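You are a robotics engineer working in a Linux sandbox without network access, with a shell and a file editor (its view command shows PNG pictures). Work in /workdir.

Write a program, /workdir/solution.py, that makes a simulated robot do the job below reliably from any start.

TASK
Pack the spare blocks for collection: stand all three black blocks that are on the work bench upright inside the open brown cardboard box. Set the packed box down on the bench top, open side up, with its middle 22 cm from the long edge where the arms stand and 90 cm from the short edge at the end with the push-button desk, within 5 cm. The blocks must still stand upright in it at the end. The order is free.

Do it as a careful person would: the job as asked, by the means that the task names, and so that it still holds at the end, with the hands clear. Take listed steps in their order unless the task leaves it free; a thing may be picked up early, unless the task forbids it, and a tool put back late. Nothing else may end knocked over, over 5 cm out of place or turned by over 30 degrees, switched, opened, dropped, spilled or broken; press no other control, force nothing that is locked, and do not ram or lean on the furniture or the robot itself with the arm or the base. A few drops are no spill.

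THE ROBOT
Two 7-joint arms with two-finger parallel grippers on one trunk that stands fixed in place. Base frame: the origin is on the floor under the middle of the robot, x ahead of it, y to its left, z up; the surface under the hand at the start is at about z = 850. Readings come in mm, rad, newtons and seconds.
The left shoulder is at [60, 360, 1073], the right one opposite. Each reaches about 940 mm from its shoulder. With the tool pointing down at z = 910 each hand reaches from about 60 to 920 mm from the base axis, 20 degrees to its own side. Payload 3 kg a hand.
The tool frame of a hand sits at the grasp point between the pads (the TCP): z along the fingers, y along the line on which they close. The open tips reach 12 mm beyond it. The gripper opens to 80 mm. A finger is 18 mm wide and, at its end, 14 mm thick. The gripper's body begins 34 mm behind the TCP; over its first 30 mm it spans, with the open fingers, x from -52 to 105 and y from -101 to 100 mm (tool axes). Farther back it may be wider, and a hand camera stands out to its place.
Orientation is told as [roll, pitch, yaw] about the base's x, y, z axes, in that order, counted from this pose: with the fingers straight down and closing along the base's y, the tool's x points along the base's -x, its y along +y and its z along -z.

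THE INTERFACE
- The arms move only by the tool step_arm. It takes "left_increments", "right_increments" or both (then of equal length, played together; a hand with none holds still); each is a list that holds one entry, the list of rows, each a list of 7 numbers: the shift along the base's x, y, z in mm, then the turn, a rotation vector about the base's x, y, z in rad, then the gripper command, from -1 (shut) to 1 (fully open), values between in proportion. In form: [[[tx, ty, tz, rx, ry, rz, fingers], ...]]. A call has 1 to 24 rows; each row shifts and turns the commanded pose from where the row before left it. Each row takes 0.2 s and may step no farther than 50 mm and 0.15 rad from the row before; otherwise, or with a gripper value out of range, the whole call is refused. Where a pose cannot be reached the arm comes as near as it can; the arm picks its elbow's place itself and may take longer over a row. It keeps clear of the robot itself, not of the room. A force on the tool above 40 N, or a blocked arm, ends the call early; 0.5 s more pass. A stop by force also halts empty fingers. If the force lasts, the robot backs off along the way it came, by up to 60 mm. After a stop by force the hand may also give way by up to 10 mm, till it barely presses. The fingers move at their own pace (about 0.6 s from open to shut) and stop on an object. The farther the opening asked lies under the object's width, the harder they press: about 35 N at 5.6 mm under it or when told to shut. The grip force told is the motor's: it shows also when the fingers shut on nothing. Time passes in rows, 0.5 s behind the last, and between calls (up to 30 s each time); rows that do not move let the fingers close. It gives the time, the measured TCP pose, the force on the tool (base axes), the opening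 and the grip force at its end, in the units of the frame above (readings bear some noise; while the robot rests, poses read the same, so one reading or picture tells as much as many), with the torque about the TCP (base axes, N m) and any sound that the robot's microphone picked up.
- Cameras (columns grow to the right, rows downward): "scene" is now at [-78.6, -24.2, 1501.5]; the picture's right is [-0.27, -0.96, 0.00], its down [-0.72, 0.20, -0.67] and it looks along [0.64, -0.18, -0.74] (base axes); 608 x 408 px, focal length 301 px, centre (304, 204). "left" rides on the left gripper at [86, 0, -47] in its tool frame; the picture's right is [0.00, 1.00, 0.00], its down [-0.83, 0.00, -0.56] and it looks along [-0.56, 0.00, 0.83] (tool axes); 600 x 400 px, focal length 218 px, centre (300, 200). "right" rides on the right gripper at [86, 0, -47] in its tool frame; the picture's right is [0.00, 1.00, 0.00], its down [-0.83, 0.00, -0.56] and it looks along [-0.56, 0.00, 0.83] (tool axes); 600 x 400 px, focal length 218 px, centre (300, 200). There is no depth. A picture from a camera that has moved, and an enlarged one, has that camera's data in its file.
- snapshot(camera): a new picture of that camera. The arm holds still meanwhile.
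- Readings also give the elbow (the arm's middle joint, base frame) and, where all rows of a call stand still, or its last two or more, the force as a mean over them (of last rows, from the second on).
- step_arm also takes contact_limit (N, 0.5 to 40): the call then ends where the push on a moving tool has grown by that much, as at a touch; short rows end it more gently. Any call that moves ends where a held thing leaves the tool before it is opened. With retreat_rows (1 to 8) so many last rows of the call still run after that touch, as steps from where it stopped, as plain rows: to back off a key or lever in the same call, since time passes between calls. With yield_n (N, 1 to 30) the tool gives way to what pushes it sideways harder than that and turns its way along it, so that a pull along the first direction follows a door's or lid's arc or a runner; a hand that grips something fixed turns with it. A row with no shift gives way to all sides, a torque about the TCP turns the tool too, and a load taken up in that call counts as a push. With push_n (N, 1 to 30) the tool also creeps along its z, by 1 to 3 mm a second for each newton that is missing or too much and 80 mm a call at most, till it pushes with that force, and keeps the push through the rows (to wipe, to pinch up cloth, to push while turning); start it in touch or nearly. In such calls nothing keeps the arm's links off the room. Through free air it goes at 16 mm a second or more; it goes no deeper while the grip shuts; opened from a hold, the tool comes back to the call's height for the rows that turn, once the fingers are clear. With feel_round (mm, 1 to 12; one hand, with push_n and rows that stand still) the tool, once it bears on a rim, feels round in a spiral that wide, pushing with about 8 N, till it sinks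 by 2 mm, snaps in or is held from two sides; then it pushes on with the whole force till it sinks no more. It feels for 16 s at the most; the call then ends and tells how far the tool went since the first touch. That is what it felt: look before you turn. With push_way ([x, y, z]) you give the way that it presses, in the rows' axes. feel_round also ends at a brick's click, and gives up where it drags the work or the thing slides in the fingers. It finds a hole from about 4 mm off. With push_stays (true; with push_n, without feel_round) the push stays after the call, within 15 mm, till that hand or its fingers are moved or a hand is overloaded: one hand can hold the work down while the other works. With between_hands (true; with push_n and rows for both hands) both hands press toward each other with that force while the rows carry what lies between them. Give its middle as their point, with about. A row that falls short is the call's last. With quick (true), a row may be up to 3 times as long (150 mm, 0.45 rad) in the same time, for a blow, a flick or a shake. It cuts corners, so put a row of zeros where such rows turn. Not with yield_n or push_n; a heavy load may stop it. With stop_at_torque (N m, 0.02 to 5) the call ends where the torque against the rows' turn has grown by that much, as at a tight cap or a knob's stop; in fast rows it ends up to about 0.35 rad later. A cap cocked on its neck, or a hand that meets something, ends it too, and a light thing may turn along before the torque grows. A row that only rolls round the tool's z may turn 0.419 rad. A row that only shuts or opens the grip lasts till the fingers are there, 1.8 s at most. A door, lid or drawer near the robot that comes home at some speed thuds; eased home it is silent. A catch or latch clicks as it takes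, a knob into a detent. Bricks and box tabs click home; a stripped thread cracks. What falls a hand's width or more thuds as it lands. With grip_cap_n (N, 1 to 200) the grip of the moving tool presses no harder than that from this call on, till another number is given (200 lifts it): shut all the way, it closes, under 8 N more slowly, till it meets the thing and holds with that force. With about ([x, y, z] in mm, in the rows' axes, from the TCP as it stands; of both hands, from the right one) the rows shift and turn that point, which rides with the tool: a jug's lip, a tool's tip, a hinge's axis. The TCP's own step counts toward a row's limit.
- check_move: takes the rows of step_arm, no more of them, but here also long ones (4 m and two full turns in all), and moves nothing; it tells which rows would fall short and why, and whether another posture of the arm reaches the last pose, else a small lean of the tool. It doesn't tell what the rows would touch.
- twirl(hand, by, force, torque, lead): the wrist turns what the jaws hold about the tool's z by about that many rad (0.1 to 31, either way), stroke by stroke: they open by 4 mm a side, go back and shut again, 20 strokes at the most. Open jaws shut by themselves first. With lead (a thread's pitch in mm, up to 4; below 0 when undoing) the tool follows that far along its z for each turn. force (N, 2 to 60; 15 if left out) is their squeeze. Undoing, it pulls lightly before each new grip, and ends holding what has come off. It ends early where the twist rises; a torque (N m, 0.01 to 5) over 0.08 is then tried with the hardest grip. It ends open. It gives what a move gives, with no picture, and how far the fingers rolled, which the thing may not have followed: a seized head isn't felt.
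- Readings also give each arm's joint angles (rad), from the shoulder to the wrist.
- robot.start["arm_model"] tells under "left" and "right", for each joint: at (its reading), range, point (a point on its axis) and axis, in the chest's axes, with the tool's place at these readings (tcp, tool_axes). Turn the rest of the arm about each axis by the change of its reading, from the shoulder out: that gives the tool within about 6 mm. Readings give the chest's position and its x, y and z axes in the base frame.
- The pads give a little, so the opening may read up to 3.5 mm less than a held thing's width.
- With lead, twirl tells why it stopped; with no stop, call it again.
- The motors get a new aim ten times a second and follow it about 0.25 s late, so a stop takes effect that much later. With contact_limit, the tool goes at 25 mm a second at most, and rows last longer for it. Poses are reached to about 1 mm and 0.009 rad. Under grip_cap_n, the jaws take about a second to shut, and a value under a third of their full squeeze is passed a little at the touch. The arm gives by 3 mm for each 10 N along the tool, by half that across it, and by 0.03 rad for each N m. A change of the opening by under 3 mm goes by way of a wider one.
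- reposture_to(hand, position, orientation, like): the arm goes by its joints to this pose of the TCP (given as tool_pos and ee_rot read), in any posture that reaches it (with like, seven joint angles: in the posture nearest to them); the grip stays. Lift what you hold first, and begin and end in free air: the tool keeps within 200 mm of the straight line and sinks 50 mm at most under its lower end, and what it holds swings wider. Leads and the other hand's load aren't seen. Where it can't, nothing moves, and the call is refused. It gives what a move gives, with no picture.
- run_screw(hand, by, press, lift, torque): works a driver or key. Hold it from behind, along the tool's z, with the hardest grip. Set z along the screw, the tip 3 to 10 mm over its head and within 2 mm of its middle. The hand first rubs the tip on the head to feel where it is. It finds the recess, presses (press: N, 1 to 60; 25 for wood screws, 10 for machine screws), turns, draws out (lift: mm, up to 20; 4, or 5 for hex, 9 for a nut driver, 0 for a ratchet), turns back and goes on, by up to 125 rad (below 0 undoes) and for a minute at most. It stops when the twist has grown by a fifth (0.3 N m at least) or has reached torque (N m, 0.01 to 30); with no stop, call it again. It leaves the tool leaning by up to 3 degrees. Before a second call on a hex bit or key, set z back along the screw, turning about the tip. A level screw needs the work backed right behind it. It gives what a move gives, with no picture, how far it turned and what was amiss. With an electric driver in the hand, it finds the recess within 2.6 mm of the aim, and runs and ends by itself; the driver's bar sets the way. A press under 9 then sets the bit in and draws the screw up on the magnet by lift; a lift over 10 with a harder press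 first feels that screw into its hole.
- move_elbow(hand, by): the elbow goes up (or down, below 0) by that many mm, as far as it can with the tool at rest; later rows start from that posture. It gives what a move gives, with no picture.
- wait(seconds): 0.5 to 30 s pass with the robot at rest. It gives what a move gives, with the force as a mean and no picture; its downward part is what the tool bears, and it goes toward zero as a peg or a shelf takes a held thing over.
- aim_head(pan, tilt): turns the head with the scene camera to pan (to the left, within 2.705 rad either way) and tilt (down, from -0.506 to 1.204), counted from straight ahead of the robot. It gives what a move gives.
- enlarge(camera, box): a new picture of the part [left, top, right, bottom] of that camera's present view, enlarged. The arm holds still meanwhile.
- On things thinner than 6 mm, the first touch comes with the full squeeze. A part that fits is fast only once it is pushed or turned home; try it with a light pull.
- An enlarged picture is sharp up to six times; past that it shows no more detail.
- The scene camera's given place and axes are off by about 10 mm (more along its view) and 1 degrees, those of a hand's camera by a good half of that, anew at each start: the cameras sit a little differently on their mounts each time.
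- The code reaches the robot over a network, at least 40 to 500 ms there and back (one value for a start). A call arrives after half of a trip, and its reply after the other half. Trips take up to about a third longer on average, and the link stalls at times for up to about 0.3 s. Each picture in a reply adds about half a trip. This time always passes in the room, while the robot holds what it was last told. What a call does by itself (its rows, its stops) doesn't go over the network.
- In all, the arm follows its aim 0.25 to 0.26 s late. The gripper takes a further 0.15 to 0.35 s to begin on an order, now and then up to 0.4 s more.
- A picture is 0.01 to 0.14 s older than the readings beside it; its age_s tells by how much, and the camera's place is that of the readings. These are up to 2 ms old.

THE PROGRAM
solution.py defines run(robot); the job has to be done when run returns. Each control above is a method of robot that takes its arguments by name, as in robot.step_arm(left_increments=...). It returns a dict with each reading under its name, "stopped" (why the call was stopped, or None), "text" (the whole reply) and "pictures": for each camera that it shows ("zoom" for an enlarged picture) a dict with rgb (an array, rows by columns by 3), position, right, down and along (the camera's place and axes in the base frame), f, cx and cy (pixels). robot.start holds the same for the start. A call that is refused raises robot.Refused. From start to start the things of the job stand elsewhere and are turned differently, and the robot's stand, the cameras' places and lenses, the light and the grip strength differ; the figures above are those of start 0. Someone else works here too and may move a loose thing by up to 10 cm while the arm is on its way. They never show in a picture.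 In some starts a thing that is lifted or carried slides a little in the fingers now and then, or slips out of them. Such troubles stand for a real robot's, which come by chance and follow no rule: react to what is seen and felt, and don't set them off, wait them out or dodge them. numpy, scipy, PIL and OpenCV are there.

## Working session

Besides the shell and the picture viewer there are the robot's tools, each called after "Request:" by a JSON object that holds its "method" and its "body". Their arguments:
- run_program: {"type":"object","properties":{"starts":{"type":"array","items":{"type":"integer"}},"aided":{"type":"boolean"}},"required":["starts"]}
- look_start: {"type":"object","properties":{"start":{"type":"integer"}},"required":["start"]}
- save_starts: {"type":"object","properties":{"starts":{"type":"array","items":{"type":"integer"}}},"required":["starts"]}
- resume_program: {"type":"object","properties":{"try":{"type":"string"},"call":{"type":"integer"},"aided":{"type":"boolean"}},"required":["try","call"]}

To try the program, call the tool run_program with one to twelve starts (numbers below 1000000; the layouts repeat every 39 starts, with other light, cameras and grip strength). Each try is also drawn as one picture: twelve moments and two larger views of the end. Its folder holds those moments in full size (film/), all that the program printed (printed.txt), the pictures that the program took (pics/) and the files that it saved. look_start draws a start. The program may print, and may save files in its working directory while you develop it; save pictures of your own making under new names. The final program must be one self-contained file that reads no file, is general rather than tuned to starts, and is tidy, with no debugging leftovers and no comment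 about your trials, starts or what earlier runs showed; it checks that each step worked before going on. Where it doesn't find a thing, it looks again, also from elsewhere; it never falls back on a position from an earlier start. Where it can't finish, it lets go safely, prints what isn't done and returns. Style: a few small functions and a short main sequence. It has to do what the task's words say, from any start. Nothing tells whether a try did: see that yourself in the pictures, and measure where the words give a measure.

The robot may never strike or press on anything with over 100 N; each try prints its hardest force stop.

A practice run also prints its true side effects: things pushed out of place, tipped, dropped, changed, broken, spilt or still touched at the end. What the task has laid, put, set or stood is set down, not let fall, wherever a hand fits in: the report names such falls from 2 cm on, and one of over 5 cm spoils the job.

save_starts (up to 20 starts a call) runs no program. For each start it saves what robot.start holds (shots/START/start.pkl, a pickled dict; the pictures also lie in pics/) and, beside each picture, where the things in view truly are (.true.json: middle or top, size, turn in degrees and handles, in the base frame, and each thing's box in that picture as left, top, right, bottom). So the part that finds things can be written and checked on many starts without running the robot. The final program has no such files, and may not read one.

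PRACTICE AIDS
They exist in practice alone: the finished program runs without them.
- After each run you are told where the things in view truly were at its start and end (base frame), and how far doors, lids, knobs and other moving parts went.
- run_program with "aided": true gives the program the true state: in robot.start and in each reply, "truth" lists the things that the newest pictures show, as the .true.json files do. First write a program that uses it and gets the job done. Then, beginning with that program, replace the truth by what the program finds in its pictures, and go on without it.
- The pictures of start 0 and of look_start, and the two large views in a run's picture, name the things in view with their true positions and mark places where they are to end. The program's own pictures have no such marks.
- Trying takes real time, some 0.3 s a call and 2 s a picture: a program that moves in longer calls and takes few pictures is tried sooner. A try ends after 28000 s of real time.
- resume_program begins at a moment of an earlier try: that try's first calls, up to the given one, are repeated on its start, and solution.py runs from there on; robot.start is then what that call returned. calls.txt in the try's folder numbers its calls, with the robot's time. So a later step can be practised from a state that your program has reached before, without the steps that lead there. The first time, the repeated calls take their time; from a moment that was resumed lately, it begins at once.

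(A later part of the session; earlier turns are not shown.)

Request:
{"method": "run_program", "body": {"starts": [1007,1008,1009,1010,1011,1012,1013,1014,1015,1016,1017,1018]}}

```text
start 1007: the program ran to its end; ended at 366 s after 216 calls; force stops 0; side effects: none; picture: runs/043_start1007/film.png
truly, at the start (base frame, mm): black block middle [492.0, 310.0, 898.0], turned 152.0 degrees; black block middle [474.0, -37.0, 898.0], turned -28.0 degrees; black block middle [499.0, -150.0, 898.0], turned 83.0 degrees; open cardboard box middle [801.0, -43.0, 930.0], turned 180.0 degrees; work bench top [760.0, 100.0, 850.0], turned -90.0 degrees; pivot bush middle [702.0, -442.0, 863.0], turned -90.0 degrees; pivot bush middle [698.0, -472.0, 863.0], turned -70.0 degrees; plug gauge middle [676.0, 431.0, 856.0], turned -78.0 degrees; pivot bush middle [728.0, -458.0, 863.0], turned -50.0 degrees; pivot bush middle [772.0, -435.0, 864.0], turned -131.0 degrees; parts bin middle [760.0, -470.0, 885.0], turned -90.0 degrees; pivot bush middle [727.0, -503.0, 864.0], turned -76.0 degrees; pivot bush middle [774.0, -490.0, 864.0], turned 34.0 degrees; line start button middle [775.0, -625.0, 943.0], slid to -0.0 (shut 0.0, open 4.0); parts scale tare button middle [694.0, 535.0, 869.0], slid to -0.0 (shut 0.0, open 2.0); cap screw middle [921.0, -458.0, 859.0], turned 20.0 degrees
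truly, at the end (base frame, mm): black block middle [606.0, -65.0, 904.0], turned 180.0 degrees; ship carton top [561.0, -99.0, 856.0], turned -90.0 degrees; black block middle [523.0, -101.0, 904.0], turned -180.0 degrees; black block middle [600.0, -140.0, 904.0], turned 1.0 degrees; open cardboard box middle [558.0, -101.0, 930.0], turned -90.0 degrees; work bench top [760.0, 100.0, 850.0], turned -90.0 degrees; plug gauge middle [676.0, 431.0, 856.0], turned -78.0 degrees
truly, parts that move: line start button slides from 0 (shut) to 4 (open) mm: -0 at the start, -0 to -0 on the way, -0 at the end; parts scale tare button slides from 0 (shut) to 2 (open) mm: -0 at the start, -0 to -0 on the way, -0 at the end; stop button slides from 0 (shut) to 4 (open) mm: -0 at the start, -0 to -0 on the way, -0 at the end; far belt button slides from 0 (shut) to 4 (open) mm: -0 at the start, -0 to -0 on the way, -0 at the end; near belt button slides from 0 (shut) to 4 (open) mm: -0 at the start, -0 to -0 on the way, -0 at the end; top bench drawer slides from 0 (shut) to 420 (open) mm: 0 at the start, 0 to 0 on the way, 0 at the end
Done.

start 1008: the program ran to its end; ended at 495 s after 264 calls; force stops 0; side effects: none; picture: runs/043_start1008/film.png
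truly, at the start (base frame, mm): black block middle [386.0, 215.0, 898.0], turned -110.0 degrees; black block middle [391.0, -22.0, 898.0], turned -118.0 degrees; black block middle [467.0, -231.0, 898.0], turned -163.0 degrees; open cardboard box middle [764.0, -6.0, 930.0], turned 36.0 degrees; work bench top [760.0, 200.0, 850.0], turned -90.0 degrees; plug gauge middle [676.0, 300.0, 856.0], turned -78.0 degrees; pivot bush middle [702.0, -342.0, 863.0], turned -90.0 degrees; pivot bush middle [698.0, -372.0, 863.0], turned -70.0 degrees; pivot bush middle [728.0, -358.0, 863.0], turned -50.0 degrees; parts bin middle [760.0, -370.0, 885.0], turned -90.0 degrees; pivot bush middle [772.0, -335.0, 864.0], turned -131.0 degrees; pivot bush middle [727.0, -403.0, 864.0], turned -76.0 degrees; pivot bush middle [774.0, -390.0, 864.0], turned 34.0 degrees; line start button middle [775.0, -525.0, 943.0], slid to -0.0 (shut 0.0, open 4.0); far belt button middle [865.0, -525.0, 943.0], slid to -0.0 (shut 0.0, open 4.0); stop button middle [775.0, -620.0, 943.0], slid to -0.0 (shut 0.0, open 4.0)
truly, at the end (base frame, mm): black block middle [607.0, 37.0, 904.0], turned 0.0 degrees; ship carton top [560.0, 2.0, 856.0], turned 90.0 degrees; black block middle [601.0, -32.0, 904.0], turned 180.0 degrees; black block middle [524.0, 1.0, 904.0], turned 0.0 degrees; open cardboard box middle [563.0, 4.0, 930.0], turned 90.0 degrees; pivot bush middle [702.0, -342.0, 863.0], turned -90.0 degrees; pivot bush middle [698.0, -372.0, 863.0], turned -70.0 degrees; pivot bush middle [728.0, -358.0, 863.0], turned -50.0 degrees; pivot bush middle [727.0, -403.0, 864.0], turned -76.0 degrees; parts bin middle [760.0, -370.0, 885.0], turned -90.0 degrees; pivot bush middle [772.0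, -335.0, 864.0], turned -131.0 degrees; line start button middle [775.0, -525.0, 943.0], slid to -0.0 (shut 0.0, open 4.0); pivot bush middle [774.0, -390.0, 864.0], turned 34.0 degrees
truly, parts that move: line start button slides from 0 (shut) to 4 (open) mm: -0 at the start, -0 to -0 on the way, -0 at the end; far belt button slides from 0 (shut) to 4 (open) mm: -0 at the start, -0 to -0 on the way, -0 at the end; stop button slides from 0 (shut) to 4 (open) mm: -0 at the start, -0 to -0 on the way, -0 at the end; parts scale tare button slides from 0 (shut) to 2 (open) mm: -0 at the start, -0 to -0 on the way, -0 at the end; reset button slides from 0 (shut) to 4 (open) mm: -0 at the start, -0 to -0 on the way, -0 at the end; emergency stop button slides from 0 (shut) to 7 (open) mm: 0 at the start, 0 to 0 on the way, 0 at the end; line direction switch turns from -40 (shut) to 40 (open) degrees: -40 at the start, -40 to -40 on the way, -40 at the end; ram switch turns from -40 (shut) to 40 (open) degrees: -40 at the start, -40 to -40 on the way, -40 at the end
Looking again: the block has slid in the fingers.
Done.

start 1009: the program ran to its end; ended at 929 s after 484 calls; force stops 0; side effects: none; picture: runs/043_start1009/film.png
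truly, at the start (base frame, mm): black block middle [634.0, 105.0, 898.0], turned -105.0 degrees; black block middle [433.0, -71.0, 898.0], turned 7.0 degrees; black block middle [510.0, -195.0, 898.0], turned 68.0 degrees; open cardboard box middle [732.0, -145.0, 930.0], turned 0.0 degrees; work bench top [710.0, 150.0, 850.0], turned -90.0 degrees; pivot bush middle [652.0, -392.0, 863.0], turned -90.0 degrees; pivot bush middle [648.0, -422.0, 863.0], turned -70.0 degrees; pivot bush middle [678.0, -408.0, 863.0], turned -50.0 degrees; plug gauge middle [626.0, 293.0, 856.0], turned -78.0 degrees; pivot bush middle [677.0, -453.0, 864.0], turned -76.0 degrees; parts bin middle [710.0, -420.0, 885.0], turned -90.0 degrees; pivot bush middle [722.0, -384.0, 864.0], turned -131.0 degrees; pivot bush middle [724.0, -439.0, 864.0], turned 34.0 degrees; line start button middle [725.0, -575.0, 943.0], slid to -0.0 (shut 0.0, open 4.0); stop button middle [725.0, -670.0, 943.0], slid to -0.0 (shut 0.0, open 4.0)
truly, at the end (base frame, mm): black block middle [555.0, -14.0, 904.0], turned -180.0 degrees; ship carton top [512.0, -50.0, 856.0], turned 90.0 degrees; black block middle [471.0, -49.0, 904.0], turned -180.0 degrees; black block middle [555.0, -85.0, 904.0], turned -180.0 degrees; open cardboard box middle [514.0, -47.0, 930.0], turned 90.0 degrees; work bench top [710.0, 150.0, 850.0], turned -90.0 degrees; plug gauge middle [626.0, 293.0, 856.0], turned -78.0 degrees
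truly, parts that move: line start button slides from 0 (shut) to 4 (open) mm: -0 at the start, -0 to -0 on the way, -0 at the end; stop button slides from 0 (shut) to 4 (open) mm: -0 at the start, -0 to -0 on the way, -0 at the end; parts scale tare button slides from 0 (shut) to 2 (open) mm: -0 at the start, -0 to -0 on the way, -0 at the end; reset button slides from 0 (shut) to 4 (open) mm: -0 at the start, -0 to -0 on the way, -0 at the end; emergency stop button slides from 0 (shut) to 7 (open) mm: 0 at the start, 0 to 0 on the way, 0 at the end; far belt button slides from 0 (shut) to 4 (open) mm: -0 at the start, -0 to -0 on the way, -0 at the end; line direction switch turns from -40 (shut) to 40 (open) degrees: -40 at the start, -40 to -40 on the way, -40 at the end; top bench drawer slides from 0 (shut) to 420 (open) mm: 0 at the start, 0 to 0 on the way, 0 at the end
Looking again: the load slipped.
Looking again: the load slipped.
Looking again: the load slipped.
Looking again: the load slipped.
Looking again: the load slipped.
Looking again: the load slipped.
Done.

start 1010: the program ran to its end; ended at 405 s after 239 calls; force stops 0; side effects: none; picture: runs/043_start1010/film.png
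truly, at the start (base frame, mm): black block middle [453.0, 2.0, 898.0], turned -78.0 degrees; black block middle [367.0, -227.0, 898.0], turned 140.0 degrees; black block middle [377.0, -460.0, 898.0], turned 164.0 degrees; open cardboard box middle [672.0, -35.0, 930.0], turned -84.0 degrees; pivot bush middle [648.0, -472.0, 863.0], turned -70.0 degrees; pivot bush middle [652.0, -442.0, 863.0], turned -90.0 degrees; pivot bush middle [677.0, -503.0, 864.0], turned -76.0 degrees; pivot bush middle [678.0, -458.0, 863.0], turned -50.0 degrees; line start button middle [725.0, -625.0, 943.0], slid to -0.0 (shut 0.0, open 4.0); parts bin middle [710.0, -470.0, 885.0], turned -90.0 degrees; pivot bush middle [724.0, -489.0, 864.0], turned 34.0 degrees; pivot bush middle [722.0, -434.0, 864.0], turned -131.0 degrees; stop button middle [725.0, -720.0, 943.0], slid to -0.0 (shut 0.0, open 4.0); far belt button middle [815.0, -625.0, 943.0], slid to -0.0 (shut 0.0, open 4.0); reset button middle [725.0, -815.0, 943.0], slid to -0.0 (shut 0.0, open 4.0)
truly, at the end (base frame, mm): black block middle [470.0, -100.0, 904.0], turned 180.0 degrees; ship carton top [512.0, -97.0, 856.0], turned -90.0 degrees; black block middle [555.0, -136.0, 904.0], turned 180.0 degrees; black block middle [552.0, -63.0, 904.0], turned 180.0 degrees; open cardboard box middle [509.0, -99.0, 930.0], turned -90.0 degrees; work bench top [710.0, 100.0, 850.0], turned -90.0 degrees; plug gauge middle [626.0, 247.0, 856.0], turned -78.0 degrees
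truly, parts that move: line start button slides from 0 (shut) to 4 (open) mm: -0 at the start, -0 to -0 on the way, -0 at the end; stop button slides from 0 (shut) to 4 (open) mm: -0 at the start, -0 to -0 on the way, -0 at the end; far belt button slides from 0 (shut) to 4 (open) mm: -0 at the start, -0 to -0 on the way, -0 at the end; reset button slides from 0 (shut) to 4 (open) mm: -0 at the start, -0 to -0 on the way, -0 at the end; parts scale tare button slides from 0 (shut) to 2 (open) mm: -0 at the start, -0 to -0 on the way, -0 at the end; emergency stop button slides from 0 (shut) to 7 (open) mm: 0 at the start, 0 to 0 on the way, 0 at the end; line direction switch turns from -40 (shut) to 40 (open) degrees: -40 at the start, -40 to -40 on the way, -40 at the end
Done.

start 1011: the program ran to its end; ended at 443 s after 238 calls; force stops 0; side effects: none; picture: runs/043_start1011/film.png
truly, at the start (base frame, mm): black block middle [342.0, 345.0, 898.0], turned 163.0 degrees; black block middle [393.0, 54.0, 898.0], turned -155.0 degrees; black block middle [451.0, -213.0, 898.0], turned 20.0 degrees; open cardboard box middle [748.0, 65.0, 930.0], turned -69.0 degrees; work bench top [710.0, 250.0, 850.0], turned -90.0 degrees; pivot bush middle [652.0, -292.0, 863.0], turned -90.0 degrees; pivot bush middle [678.0, -308.0, 863.0], turned -50.0 degrees; pivot bush middle [722.0, -285.0, 864.0], turned -131.0 degrees; pivot bush middle [648.0, -322.0, 863.0], turned -70.0 degrees; parts bin middle [710.0, -320.0, 885.0], turned -90.0 degrees; plug gauge middle [538.0, 485.0, 856.0], turned -78.0 degrees; pivot bush middle [677.0, -353.0, 864.0], turned -76.0 degrees; pivot bush middle [724.0, -340.0, 864.0], turned 34.0 degrees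; line start button middle [725.0, -475.0, 943.0], slid to -0.0 (shut 0.0, open 4.0); cap screw middle [871.0, -308.0, 859.0], turned 20.0 degrees; cap screw middle [867.0, -354.0, 859.0], turned 94.0 degrees
truly, at the end (base frame, mm): black block middle [467.0, 53.0, 904.0], turned 0.0 degrees; ship carton top [512.0, 52.0, 856.0], turned -90.0 degrees; black block middle [559.0, 87.0, 904.0], turned 180.0 degrees; black block middle [554.0, 17.0, 904.0], turned 0.0 degrees; open cardboard box middle [510.0, 50.0, 930.0], turned -90.0 degrees; pivot bush middle [652.0, -292.0, 863.0], turned -90.0 degrees; pivot bush middle [648.0, -322.0, 863.0], turned -70.0 degrees; pivot bush middle [678.0, -308.0, 863.0], turned -50.0 degrees; pivot bush middle [677.0, -353.0, 864.0], turned -76.0 degrees; parts bin middle [710.0, -320.0, 885.0], turned -90.0 degrees; pivot bush middle [722.0, -285.0, 864.0], turned -131.0 degrees; line start button middle [725.0, -475.0, 943.0], slid to -0.0 (shut 0.0, open 4.0); pivot bush middle [724.0, -340.0, 864.0], turned 34.0 degrees; far belt button middle [815.0, -475.0, 943.0], slid to -0.0 (shut 0.0, open 4.0)
truly, parts that move: line start button slides from 0 (shut) to 4 (open) mm: -0 at the start, -0 to -0 on the way, -0 at the end; stop button slides from 0 (shut) to 4 (open) mm: -0 at the start, -0 to -0 on the way, -0 at the end; reset button slides from 0 (shut) to 4 (open) mm: -0 at the start, -0 to -0 on the way, -0 at the end; parts scale tare button slides from 0 (shut) to 2 (open) mm: -0 at the start, -0 to -0 on the way, -0 at the end; emergency stop button slides from 0 (shut) to 7 (open) mm: 0 at the start, 0 to 0 on the way, 0 at the end; near belt button slides from 0 (shut) to 4 (open) mm: -0 at the start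, -0 to -0 on the way, -0 at the end; air valve lever turns from 0 (shut) to 90 (open) degrees: 0 at the start, 0 to 0 on the way, 0 at the end; far belt button slides from 0 (shut) to 4 (open) mm: -0 at the start, -0 to -0 on the way, -0 at the end
Done.

start 1012: the program ran to its end; ended at 387 s after 268 calls; force stops 0; side effects: none; picture: runs/043_start1012/film.png
truly, at the start (base frame, mm): black block middle [464.0, 5.0, 898.0], turned 0.0 degrees; black block middle [474.0, -105.0, 898.0], turned 20.0 degrees; black block middle [430.0, -231.0, 898.0], turned 93.0 degrees; open cardboard box middle [766.0, -69.0, 930.0], turned 3.0 degrees; work bench top [710.0, 200.0, 850.0], turned -90.0 degrees; pivot bush middle [652.0, -342.0, 863.0], turned -90.0 degrees; pivot bush middle [648.0, -372.0, 863.0], turned -70.0 degrees; pivot bush middle [678.0, -358.0, 863.0], turned -50.0 degrees; pivot bush middle [677.0, -403.0, 864.0], turned -76.0 degrees; parts bin middle [710.0, -370.0, 885.0], turned -90.0 degrees; pivot bush middle [722.0, -335.0, 864.0], turned -131.0 degrees; plug gauge middle [626.0, 352.0, 856.0], turned -78.0 degrees; pivot bush middle [724.0, -390.0, 864.0], turned 34.0 degrees; line start button middle [725.0, -525.0, 943.0], slid to -0.0 (shut 0.0, open 4.0)
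truly, at the end (base frame, mm): black block middle [559.0, 36.0, 904.0], turned 0.0 degrees; ship carton top [511.0, 1.0, 856.0], turned 90.0 degrees; black block middle [556.0, -32.0, 904.0], turned 0.0 degrees; black block middle [471.0, 1.0, 904.0], turned -180.0 degrees; open cardboard box middle [514.0, 3.0, 930.0], turned 90.0 degrees; pivot bush middle [652.0, -342.0, 863.0], turned -90.0 degrees; pivot bush middle [648.0, -372.0, 863.0], turned -70.0 degrees; pivot bush middle [678.0, -358.0, 863.0], turned -50.0 degrees; pivot bush middle [677.0, -403.0, 864.0], turned -76.0 degrees; parts bin middle [710.0, -370.0, 885.0], turned -90.0 degrees; pivot bush middle [722.0, -335.0, 864.0], turned -131.0 degrees; line start button middle [725.0, -525.0, 943.0], slid to -0.0 (shut 0.0, open 4.0); pivot bush middle [724.0, -390.0, 864.0], turned 34.0 degrees; far belt button middle [815.0, -525.0, 943.0], slid to -0.0 (shut 0.0, open 4.0)
truly, parts that move: line start button slides from 0 (shut) to 4 (open) mm: -0 at the start, -0 to -0 on the way, -0 at the end; stop button slides from 0 (shut) to 4 (open) mm: -0 at the start, -0 to -0 on the way, -0 at the end; parts scale tare button slides from 0 (shut) to 2 (open) mm: -0 at the start, -0 to -0 on the way, -0 at the end; reset button slides from 0 (shut) to 4 (open) mm: -0 at the start, -0 to -0 on the way, -0 at the end; emergency stop button slides from 0 (shut) to 7 (open) mm: 0 at the start, 0 to 0 on the way, 0 at the end; far belt button slides from 0 (shut) to 4 (open) mm: -0 at the start, -0 to -0 on the way, -0 at the end; ram switch turns from -40 (shut) to 40 (open) degrees: -40 at the start, -40 to -40 on the way, -40 at the end; line direction switch turns from -40 (shut) to 40 (open) degrees: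 -40 at the start, -40 to -40 on the way, -40 at the end
Looking again: the block has slid in the fingers.
Done.

start 1013: the program ran to its end; ended at 715 s after 416 calls; force stops 0; side effects: none; picture: runs/043_start1013/film.png
truly, at the start (base frame, mm): black block middle [506.0, 214.0, 898.0], turned 77.0 degrees; ship carton top [692.0, -196.0, 856.0], turned -173.0 degrees; black block middle [374.0, -99.0, 898.0], turned 148.0 degrees; black block middle [319.0, -295.0, 898.0], turned -24.0 degrees; open cardboard box middle [690.0, -194.0, 930.0], turned -173.0 degrees; work bench top [710.0, 100.0, 850.0], turned -90.0 degrees; pivot bush middle [652.0, -442.0, 863.0], turned -90.0 degrees; pivot bush middle [648.0, -472.0, 863.0], turned -70.0 degrees; pivot bush middle [678.0, -458.0, 863.0], turned -50.0 degrees; pivot bush middle [677.0, -503.0, 864.0], turned -76.0 degrees; parts bin middle [710.0, -470.0, 885.0], turned -90.0 degrees; plug gauge middle [559.0, 335.0, 856.0], turned -78.0 degrees; pivot bush middle [722.0, -434.0, 864.0], turned -131.0 degrees; pivot bush middle [724.0, -489.0, 864.0], turned 34.0 degrees; line start button middle [725.0, -625.0, 943.0], slid to -0.0 (shut 0.0, open 4.0); far belt button middle [815.0, -625.0, 943.0], slid to -0.0 (shut 0.0, open 4.0)
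truly, at the end (base frame, mm): black block middle [467.0, -99.0, 904.0], turned 180.0 degrees; ship carton top [512.0, -98.0, 856.0], turned -90.0 degrees; black block middle [558.0, -62.0, 904.0], turned 180.0 degrees; black block middle [557.0, -135.0, 904.0], turned 0.0 degrees; open cardboard box middle [509.0, -100.0, 930.0], turned -90.0 degrees; work bench top [710.0, 100.0, 850.0], turned -90.0 degrees; plug gauge middle [559.0, 335.0, 856.0], turned -78.0 degrees
truly, parts that move: line start button slides from 0 (shut) to 4 (open) mm: -0 at the start, -0 to -0 on the way, -0 at the end; far belt button slides from 0 (shut) to 4 (open) mm: -0 at the start, -0 to -0 on the way, -0 at the end; parts scale tare button slides from 0 (shut) to 2 (open) mm: -0 at the start, -0 to -0 on the way, -0 at the end; stop button slides from 0 (shut) to 4 (open) mm: -0 at the start, -0 to -0 on the way, -0 at the end; reset button slides from 0 (shut) to 4 (open) mm: -0 at the start, -0 to -0 on the way, -0 at the end; emergency stop button slides from 0 (shut) to 7 (open) mm: 0 at the start, 0 to 0 on the way, 0 at the end; top bench drawer slides from 0 (shut) to 420 (open) mm: 0 at the start, 0 to 0 on the way, 0 at the end; middle bench drawer slides from 0 (shut) to 420 (open) mm: 0 at the start, 0 to 0 on the way, 0 at the end
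Looking again: the load slipped.
Looking again: the block has slid in the fingers.
Looking again: the load slipped.
Looking again: the load slipped.
Done.

start 1014: the program ran to its end; ended at 408 s after 210 calls; force stops 0; side effects: none; picture: runs/043_start1014/film.png
truly, at the start (base frame, mm): black block middle [377.0, 217.0, 898.0], turned 18.0 degrees; ship carton top [751.0, 17.0, 856.0], turned -148.0 degrees; black block middle [335.0, -4.0, 898.0], turned 124.0 degrees; black block middle [428.0, -347.0, 898.0], turned 17.0 degrees; open cardboard box middle [748.0, 18.0, 930.0], turned -148.0 degrees; work bench top [710.0, 150.0, 850.0], turned -90.0 degrees; plug gauge middle [626.0, 416.0, 856.0], turned -78.0 degrees; pivot bush middle [652.0, -392.0, 863.0], turned -90.0 degrees; pivot bush middle [678.0, -408.0, 863.0], turned -50.0 degrees; pivot bush middle [722.0, -384.0, 864.0], turned -131.0 degrees; pivot bush middle [648.0, -422.0, 863.0], turned -70.0 degrees; parts bin middle [710.0, -420.0, 885.0], turned -90.0 degrees; pivot bush middle [677.0, -453.0, 864.0], turned -76.0 degrees; pivot bush middle [724.0, -439.0, 864.0], turned 34.0 degrees; line start button middle [725.0, -575.0, 943.0], slid to -0.0 (shut 0.0, open 4.0); cap screw middle [871.0, -408.0, 859.0], turned 20.0 degrees
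truly, at the end (base frame, mm): black block middle [466.0, -52.0, 904.0], turned -179.0 degrees; ship carton top [513.0, -49.0, 856.0], turned -90.0 degrees; black block middle [557.0, -17.0, 904.0], turned -180.0 degrees; black block middle [560.0, -86.0, 904.0], turned 0.0 degrees; open cardboard box middle [510.0, -51.0, 930.0], turned -90.0 degrees; work bench top [710.0, 150.0, 850.0], turned -90.0 degrees; plug gauge middle [626.0, 416.0, 856.0], turned -78.0 degrees
truly, parts that move: line start button slides from 0 (shut) to 4 (open) mm: -0 at the start, -0 to -0 on the way, -0 at the end; parts scale tare button slides from 0 (shut) to 2 (open) mm: -0 at the start, -0 to -0 on the way, -0 at the end; stop button slides from 0 (shut) to 4 (open) mm: -0 at the start, -0 to -0 on the way, -0 at the end; reset button slides from 0 (shut) to 4 (open) mm: -0 at the start, -0 to -0 on the way, -0 at the end; emergency stop button slides from 0 (shut) to 7 (open) mm: 0 at the start, 0 to 0 on the way, 0 at the end; far belt button slides from 0 (shut) to 4 (open) mm: -0 at the start, -0 to -0 on the way, -0 at the end; top bench drawer slides from 0 (shut) to 420 (open) mm: 0 at the start, 0 to 0 on the way, 0 at the end
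Done.

start 1015: the program ran to its end; ended at 424 s after 259 calls; force stops 0; side effects: none; picture: runs/043_start1015/film.png
truly, at the start (base frame, mm): black block middle [379.0, 75.0, 898.0], turned 0.0 degrees; black block middle [282.0, -3.0, 898.0], turned -37.0 degrees; black block middle [456.0, -157.0, 898.0], turned 177.0 degrees; open cardboard box middle [732.0, -56.0, 930.0], turned 59.0 degrees; work bench top [660.0, 100.0, 850.0], turned -90.0 degrees; plug gauge middle [619.0, 335.0, 856.0], turned -78.0 degrees; pivot bush middle [602.0, -442.0, 863.0], turned -90.0 degrees; pivot bush middle [598.0, -472.0, 863.0], turned -70.0 degrees; pivot bush middle [628.0, -458.0, 863.0], turned -50.0 degrees; pivot bush middle [672.0, -435.0, 864.0], turned -131.0 degrees; parts bin middle [660.0, -470.0, 885.0], turned -90.0 degrees; pivot bush middle [627.0, -503.0, 864.0], turned -76.0 degrees; parts scale tare button middle [594.0, 535.0, 869.0], slid to -0.0 (shut 0.0, open 2.0); pivot bush middle [674.0, -490.0, 864.0], turned 34.0 degrees; line start button middle [675.0, -625.0, 943.0], slid to -0.0 (shut 0.0, open 4.0); label printer power button middle [873.0, 555.0, 933.0], slid to -0.0 (shut 0.0, open 2.0)
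truly, at the end (base frame, mm): black block middle [511.0, -61.0, 904.0], turned 0.0 degrees; ship carton top [463.0, -99.0, 856.0], turned 90.0 degrees; black block middle [418.0, -96.0, 904.0], turned 0.0 degrees; black block middle [512.0, -134.0, 904.0], turned 179.0 degrees; open cardboard box middle [465.0, -97.0, 930.0], turned 90.0 degrees; work bench top [660.0, 100.0, 850.0], turned -90.0 degrees; plug gauge middle [619.0, 335.0, 856.0], turned -78.0 degrees
truly, parts that move: parts scale tare button slides from 0 (shut) to 2 (open) mm: -0 at the start, -0 to -0 on the way, -0 at the end; line start button slides from 0 (shut) to 4 (open) mm: -0 at the start, -0 to -0 on the way, -0 at the end; label printer power button slides from 0 (shut) to 2 (open) mm: -0 at the start, -0 to -0 on the way, -0 at the end; stop button slides from 0 (shut) to 4 (open) mm: -0 at the start, -0 to -0 on the way, -0 at the end; far belt button slides from 0 (shut) to 4 (open) mm: -0 at the start, -0 to -0 on the way, -0 at the end; emergency stop button slides from 0 (shut) to 7 (open) mm: 0 at the start, 0 to 0 on the way, 0 at the end; near belt button slides from 0 (shut) to 4 (open) mm: -0 at the start, -0 to -0 on the way, -0 at the end; reset button slides from 0 (shut) to 4 (open) mm: -0 at the start, -0 to -0 on the way, -0 at the end
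Done.

start 1016: the program ran to its end; ended at 409 s after 239 calls; force stops 0; side effects: none; picture: runs/043_start1016/film.png
truly, at the start (base frame, mm): black block middle [417.0, 170.0, 898.0], turned -98.0 degrees; black block middle [321.0, -64.0, 898.0], turned -89.0 degrees; black block middle [455.0, -165.0, 898.0], turned -67.0 degrees; open cardboard box middle [739.0, 23.0, 930.0], turned 81.0 degrees; work bench top [710.0, 250.0, 850.0], turned -90.0 degrees; pivot bush middle [652.0, -292.0, 863.0], turned -90.0 degrees; pivot bush middle [678.0, -308.0, 863.0], turned -50.0 degrees; parts bin middle [710.0, -320.0, 885.0], turned -90.0 degrees; pivot bush middle [648.0, -322.0, 863.0], turned -70.0 degrees; pivot bush middle [722.0, -284.0, 864.0], turned -131.0 degrees; pivot bush middle [677.0, -353.0, 864.0], turned -76.0 degrees; pivot bush middle [724.0, -339.0, 864.0], turned 34.0 degrees; line start button middle [725.0, -475.0, 943.0], slid to -0.0 (shut 0.0, open 4.0); far belt button middle [815.0, -475.0, 943.0], slid to -0.0 (shut 0.0, open 4.0); cap screw middle [871.0, -308.0, 859.0], turned 20.0 degrees; cap screw middle [867.0, -354.0, 859.0], turned 94.0 degrees
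truly, at the end (base frame, mm): black block middle [555.0, 88.0, 904.0], turned 0.0 degrees; ship carton top [511.0, 51.0, 856.0], turned 90.0 degrees; black block middle [552.0, 15.0, 904.0], turned 180.0 degrees; black block middle [470.0, 49.0, 904.0], turned 0.0 degrees; open cardboard box middle [514.0, 53.0, 930.0], turned 90.0 degrees; pivot bush middle [652.0, -292.0, 863.0], turned -90.0 degrees; pivot bush middle [648.0, -322.0, 863.0], turned -70.0 degrees; pivot bush middle [678.0, -308.0, 863.0], turned -50.0 degrees; pivot bush middle [677.0, -353.0, 864.0], turned -76.0 degrees; parts bin middle [710.0, -320.0, 885.0], turned -90.0 degrees; pivot bush middle [722.0, -284.0, 864.0], turned -131.0 degrees; line start button middle [725.0, -475.0, 943.0], slid to -0.0 (shut 0.0, open 4.0); pivot bush middle [724.0, -339.0, 864.0], turned 34.0 degrees
truly, parts that move: line start button slides from 0 (shut) to 4 (open) mm: -0 at the start, -0 to -0 on the way, -0 at the end; far belt button slides from 0 (shut) to 4 (open) mm: -0 at the start, -0 to -0 on the way, -0 at the end; stop button slides from 0 (shut) to 4 (open) mm: -0 at the start, -0 to -0 on the way, -0 at the end; reset button slides from 0 (shut) to 4 (open) mm: -0 at the start, -0 to -0 on the way, -0 at the end; parts scale tare button slides from 0 (shut) to 2 (open) mm: -0 at the start, -0 to -0 on the way, -0 at the end; emergency stop button slides from 0 (shut) to 7 (open) mm: 0 at the start, 0 to 0 on the way, 0 at the end; near belt button slides from 0 (shut) to 4 (open) mm: -0 at the start, -0 to -0 on the way, -0 at the end; air valve lever turns from 0 (shut) to 90 (open) degrees: 0 at the start, 0 to 0 on the way, 0 at the end
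Done.

start 1017: the program ran to its end; ended at 439 s after 239 calls; force stops 0; side effects: none; picture: runs/043_start1017/film.png
truly, at the start (base frame, mm): black block middle [328.0, 245.0, 898.0], turned -72.0 degrees; ship carton top [794.0, 6.0, 856.0], turned -103.0 degrees; black block middle [399.0, 40.0, 898.0], turned -145.0 degrees; black block middle [554.0, -41.0, 898.0], turned -4.0 degrees; open cardboard box middle [791.0, 4.0, 930.0], turned -103.0 degrees; work bench top [710.0, 150.0, 850.0], turned -90.0 degrees; plug gauge middle [626.0, 495.0, 856.0], turned -78.0 degrees; parts scale tare button middle [644.0, 585.0, 869.0], slid to -0.0 (shut 0.0, open 2.0); pivot bush middle [652.0, -392.0, 863.0], turned -90.0 degrees; pivot bush middle [678.0, -408.0, 863.0], turned -50.0 degrees; parts bin middle [710.0, -420.0, 885.0], turned -90.0 degrees; pivot bush middle [648.0, -422.0, 863.0], turned -70.0 degrees; pivot bush middle [724.0, -440.0, 864.0], turned 34.0 degrees; parts scale middle [730.0, 640.0, 859.0], turned -90.0 degrees; pivot bush middle [677.0, -453.0, 864.0], turned -76.0 degrees
truly, at the end (base frame, mm): black block middle [469.0, -49.0, 904.0], turned 179.0 degrees; ship carton top [513.0, -47.0, 856.0], turned -90.0 degrees; black block middle [557.0, -84.0, 904.0], turned 179.0 degrees; black block middle [557.0, -11.0, 904.0], turned 0.0 degrees; open cardboard box middle [510.0, -49.0, 930.0], turned -90.0 degrees; work bench top [710.0, 150.0, 850.0], turned -90.0 degrees; plug gauge middle [626.0, 495.0, 856.0], turned -78.0 degrees
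truly, parts that move: parts scale tare button slides from 0 (shut) to 2 (open) mm: -0 at the start, -0 to -0 on the way, -0 at the end; line start button slides from 0 (shut) to 4 (open) mm: -0 at the start, -0 to -0 on the way, -0 at the end; stop button slides from 0 (shut) to 4 (open) mm: -0 at the start, -0 to -0 on the way, -0 at the end; reset button slides from 0 (shut) to 4 (open) mm: -0 at the start, -0 to -0 on the way, -0 at the end; emergency stop button slides from 0 (shut) to 7 (open) mm: 0 at the start, 0 to 0 on the way, 0 at the end; far belt button slides from 0 (shut) to 4 (open) mm: -0 at the start, -0 to -0 on the way, -0 at the end; near belt button slides from 0 (shut) to 4 (open) mm: -0 at the start, -0 to -0 on the way, -0 at the end; top bench drawer slides from 0 (shut) to 420 (open) mm: 0 at the start, 0 to 0 on the way, 0 at the end
Done.

start 1018: the program ran to its end; ended at 652 s after 386 calls; force stops 0; side effects: none; picture: runs/043_start1018/film.png
truly, at the start (base frame, mm): black block middle [346.0, 9.0, 898.0], turned 34.0 degrees; ship carton top [693.0, -55.0, 856.0], turned -63.0 degrees; black block middle [427.0, -202.0, 898.0], turned -26.0 degrees; black block middle [463.0, -354.0, 898.0], turned 177.0 degrees; open cardboard box middle [691.0, -58.0, 930.0], turned -63.0 degrees; work bench top [710.0, 150.0, 850.0], turned -90.0 degrees; pivot bush middle [652.0, -392.0, 863.0], turned -90.0 degrees; pivot bush middle [648.0, -422.0, 863.0], turned -70.0 degrees; pivot bush middle [678.0, -408.0, 863.0], turned -50.0 degrees; pivot bush middle [677.0, -453.0, 864.0], turned -76.0 degrees; parts bin middle [710.0, -420.0, 885.0], turned -90.0 degrees; pivot bush middle [722.0, -384.0,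 864.0], turned -131.0 degrees; plug gauge middle [626.0, 325.0, 856.0], turned -78.0 degrees; pivot bush middle [724.0, -439.0, 864.0], turned 34.0 degrees; line start button middle [725.0, -575.0, 943.0], slid to -0.0 (shut 0.0, open 4.0); stop button middle [725.0, -670.0, 943.0], slid to -0.0 (shut 0.0, open 4.0)
truly, at the end (base frame, mm): black block middle [556.0, -13.0, 904.0], turned 0.0 degrees; ship carton top [513.0, -46.0, 856.0], turned -90.0 degrees; black block middle [473.0, -48.0, 904.0], turned 180.0 degrees; black block middle [556.0, -83.0, 904.0], turned 180.0 degrees; open cardboard box middle [511.0, -48.0, 930.0], turned -90.0 degrees; work bench top [710.0, 150.0, 850.0], turned -90.0 degrees; plug gauge middle [626.0, 325.0, 856.0], turned -78.0 degrees
truly, parts that move: line start button slides from 0 (shut) to 4 (open) mm: -0 at the start, -0 to -0 on the way, -0 at the end; stop button slides from 0 (shut) to 4 (open) mm: -0 at the start, -0 to -0 on the way, -0 at the end; parts scale tare button slides from 0 (shut) to 2 (open) mm: -0 at the start, -0 to -0 on the way, -0 at the end; reset button slides from 0 (shut) to 4 (open) mm: -0 at the start, -0 to -0 on the way, -0 at the end; emergency stop button slides from 0 (shut) to 7 (open) mm: 0 at the start, 0 to 0 on the way, 0 at the end; far belt button slides from 0 (shut) to 4 (open) mm: -0 at the start, -0 to -0 on the way, -0 at the end; top bench drawer slides from 0 (shut) to 420 (open) mm: 0 at the start, 0 to 0 on the way, 0 at the end; middle bench drawer slides from 0 (shut) to 420 (open) mm: 0 at the start, 0 to 0 on the way, 0 at the end
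Looking again: the load slipped.
Looking again: the block has slid in the fingers.
Looking again: the load slipped.
Looking again: the load slipped.
Done.
```

View /workdir/runs/043_start1009/film.png

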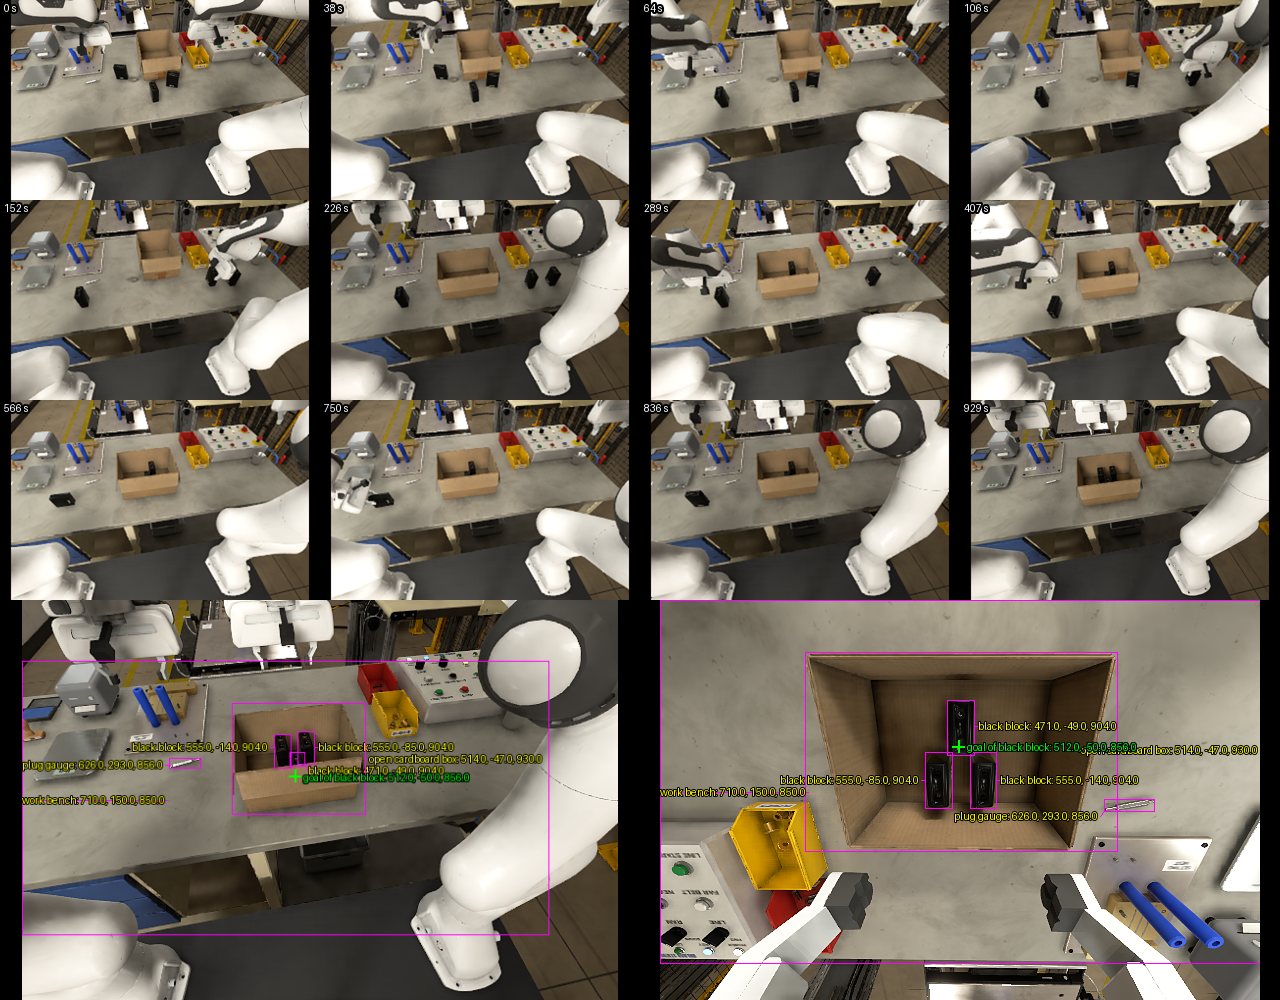

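```bash
cd /workdir && ls runs/043_start1009 && cat summ.py | head -50
```

```text
calls.txt
film
film.png
pics
printed.txt
solution.py
import pickle,json,glob,os
for i in range(26):
    if not os.path.exists(f'shots/{i}/start.pkl'): continue
    s=pickle.load(open(f'shots/{i}/start.pkl','rb'))
    th={}
    for c in ('scene','left','right'):
        for t in json.load(open(f'shots/{i}/pics/000_{c}.true.json'))['things']:
            th[(t['name'],tuple(t.get('centre',t.get('top'))))]=t
    print(i,'L',s['left_tool_pos'],s['left_ee_rot'],'R',s['right_tool_pos'],s['right_ee_rot'],s['head pan, tilt'],s['pictures']['scene']['f'],s['pictures']['left']['f'])
    for (n,p),t in sorted(th.items()):
        if n in('pivot bush','line start button'): continue
        print('     ',n,p,t.get('size'),t.get('yaw'),t.get('tilt'))
```

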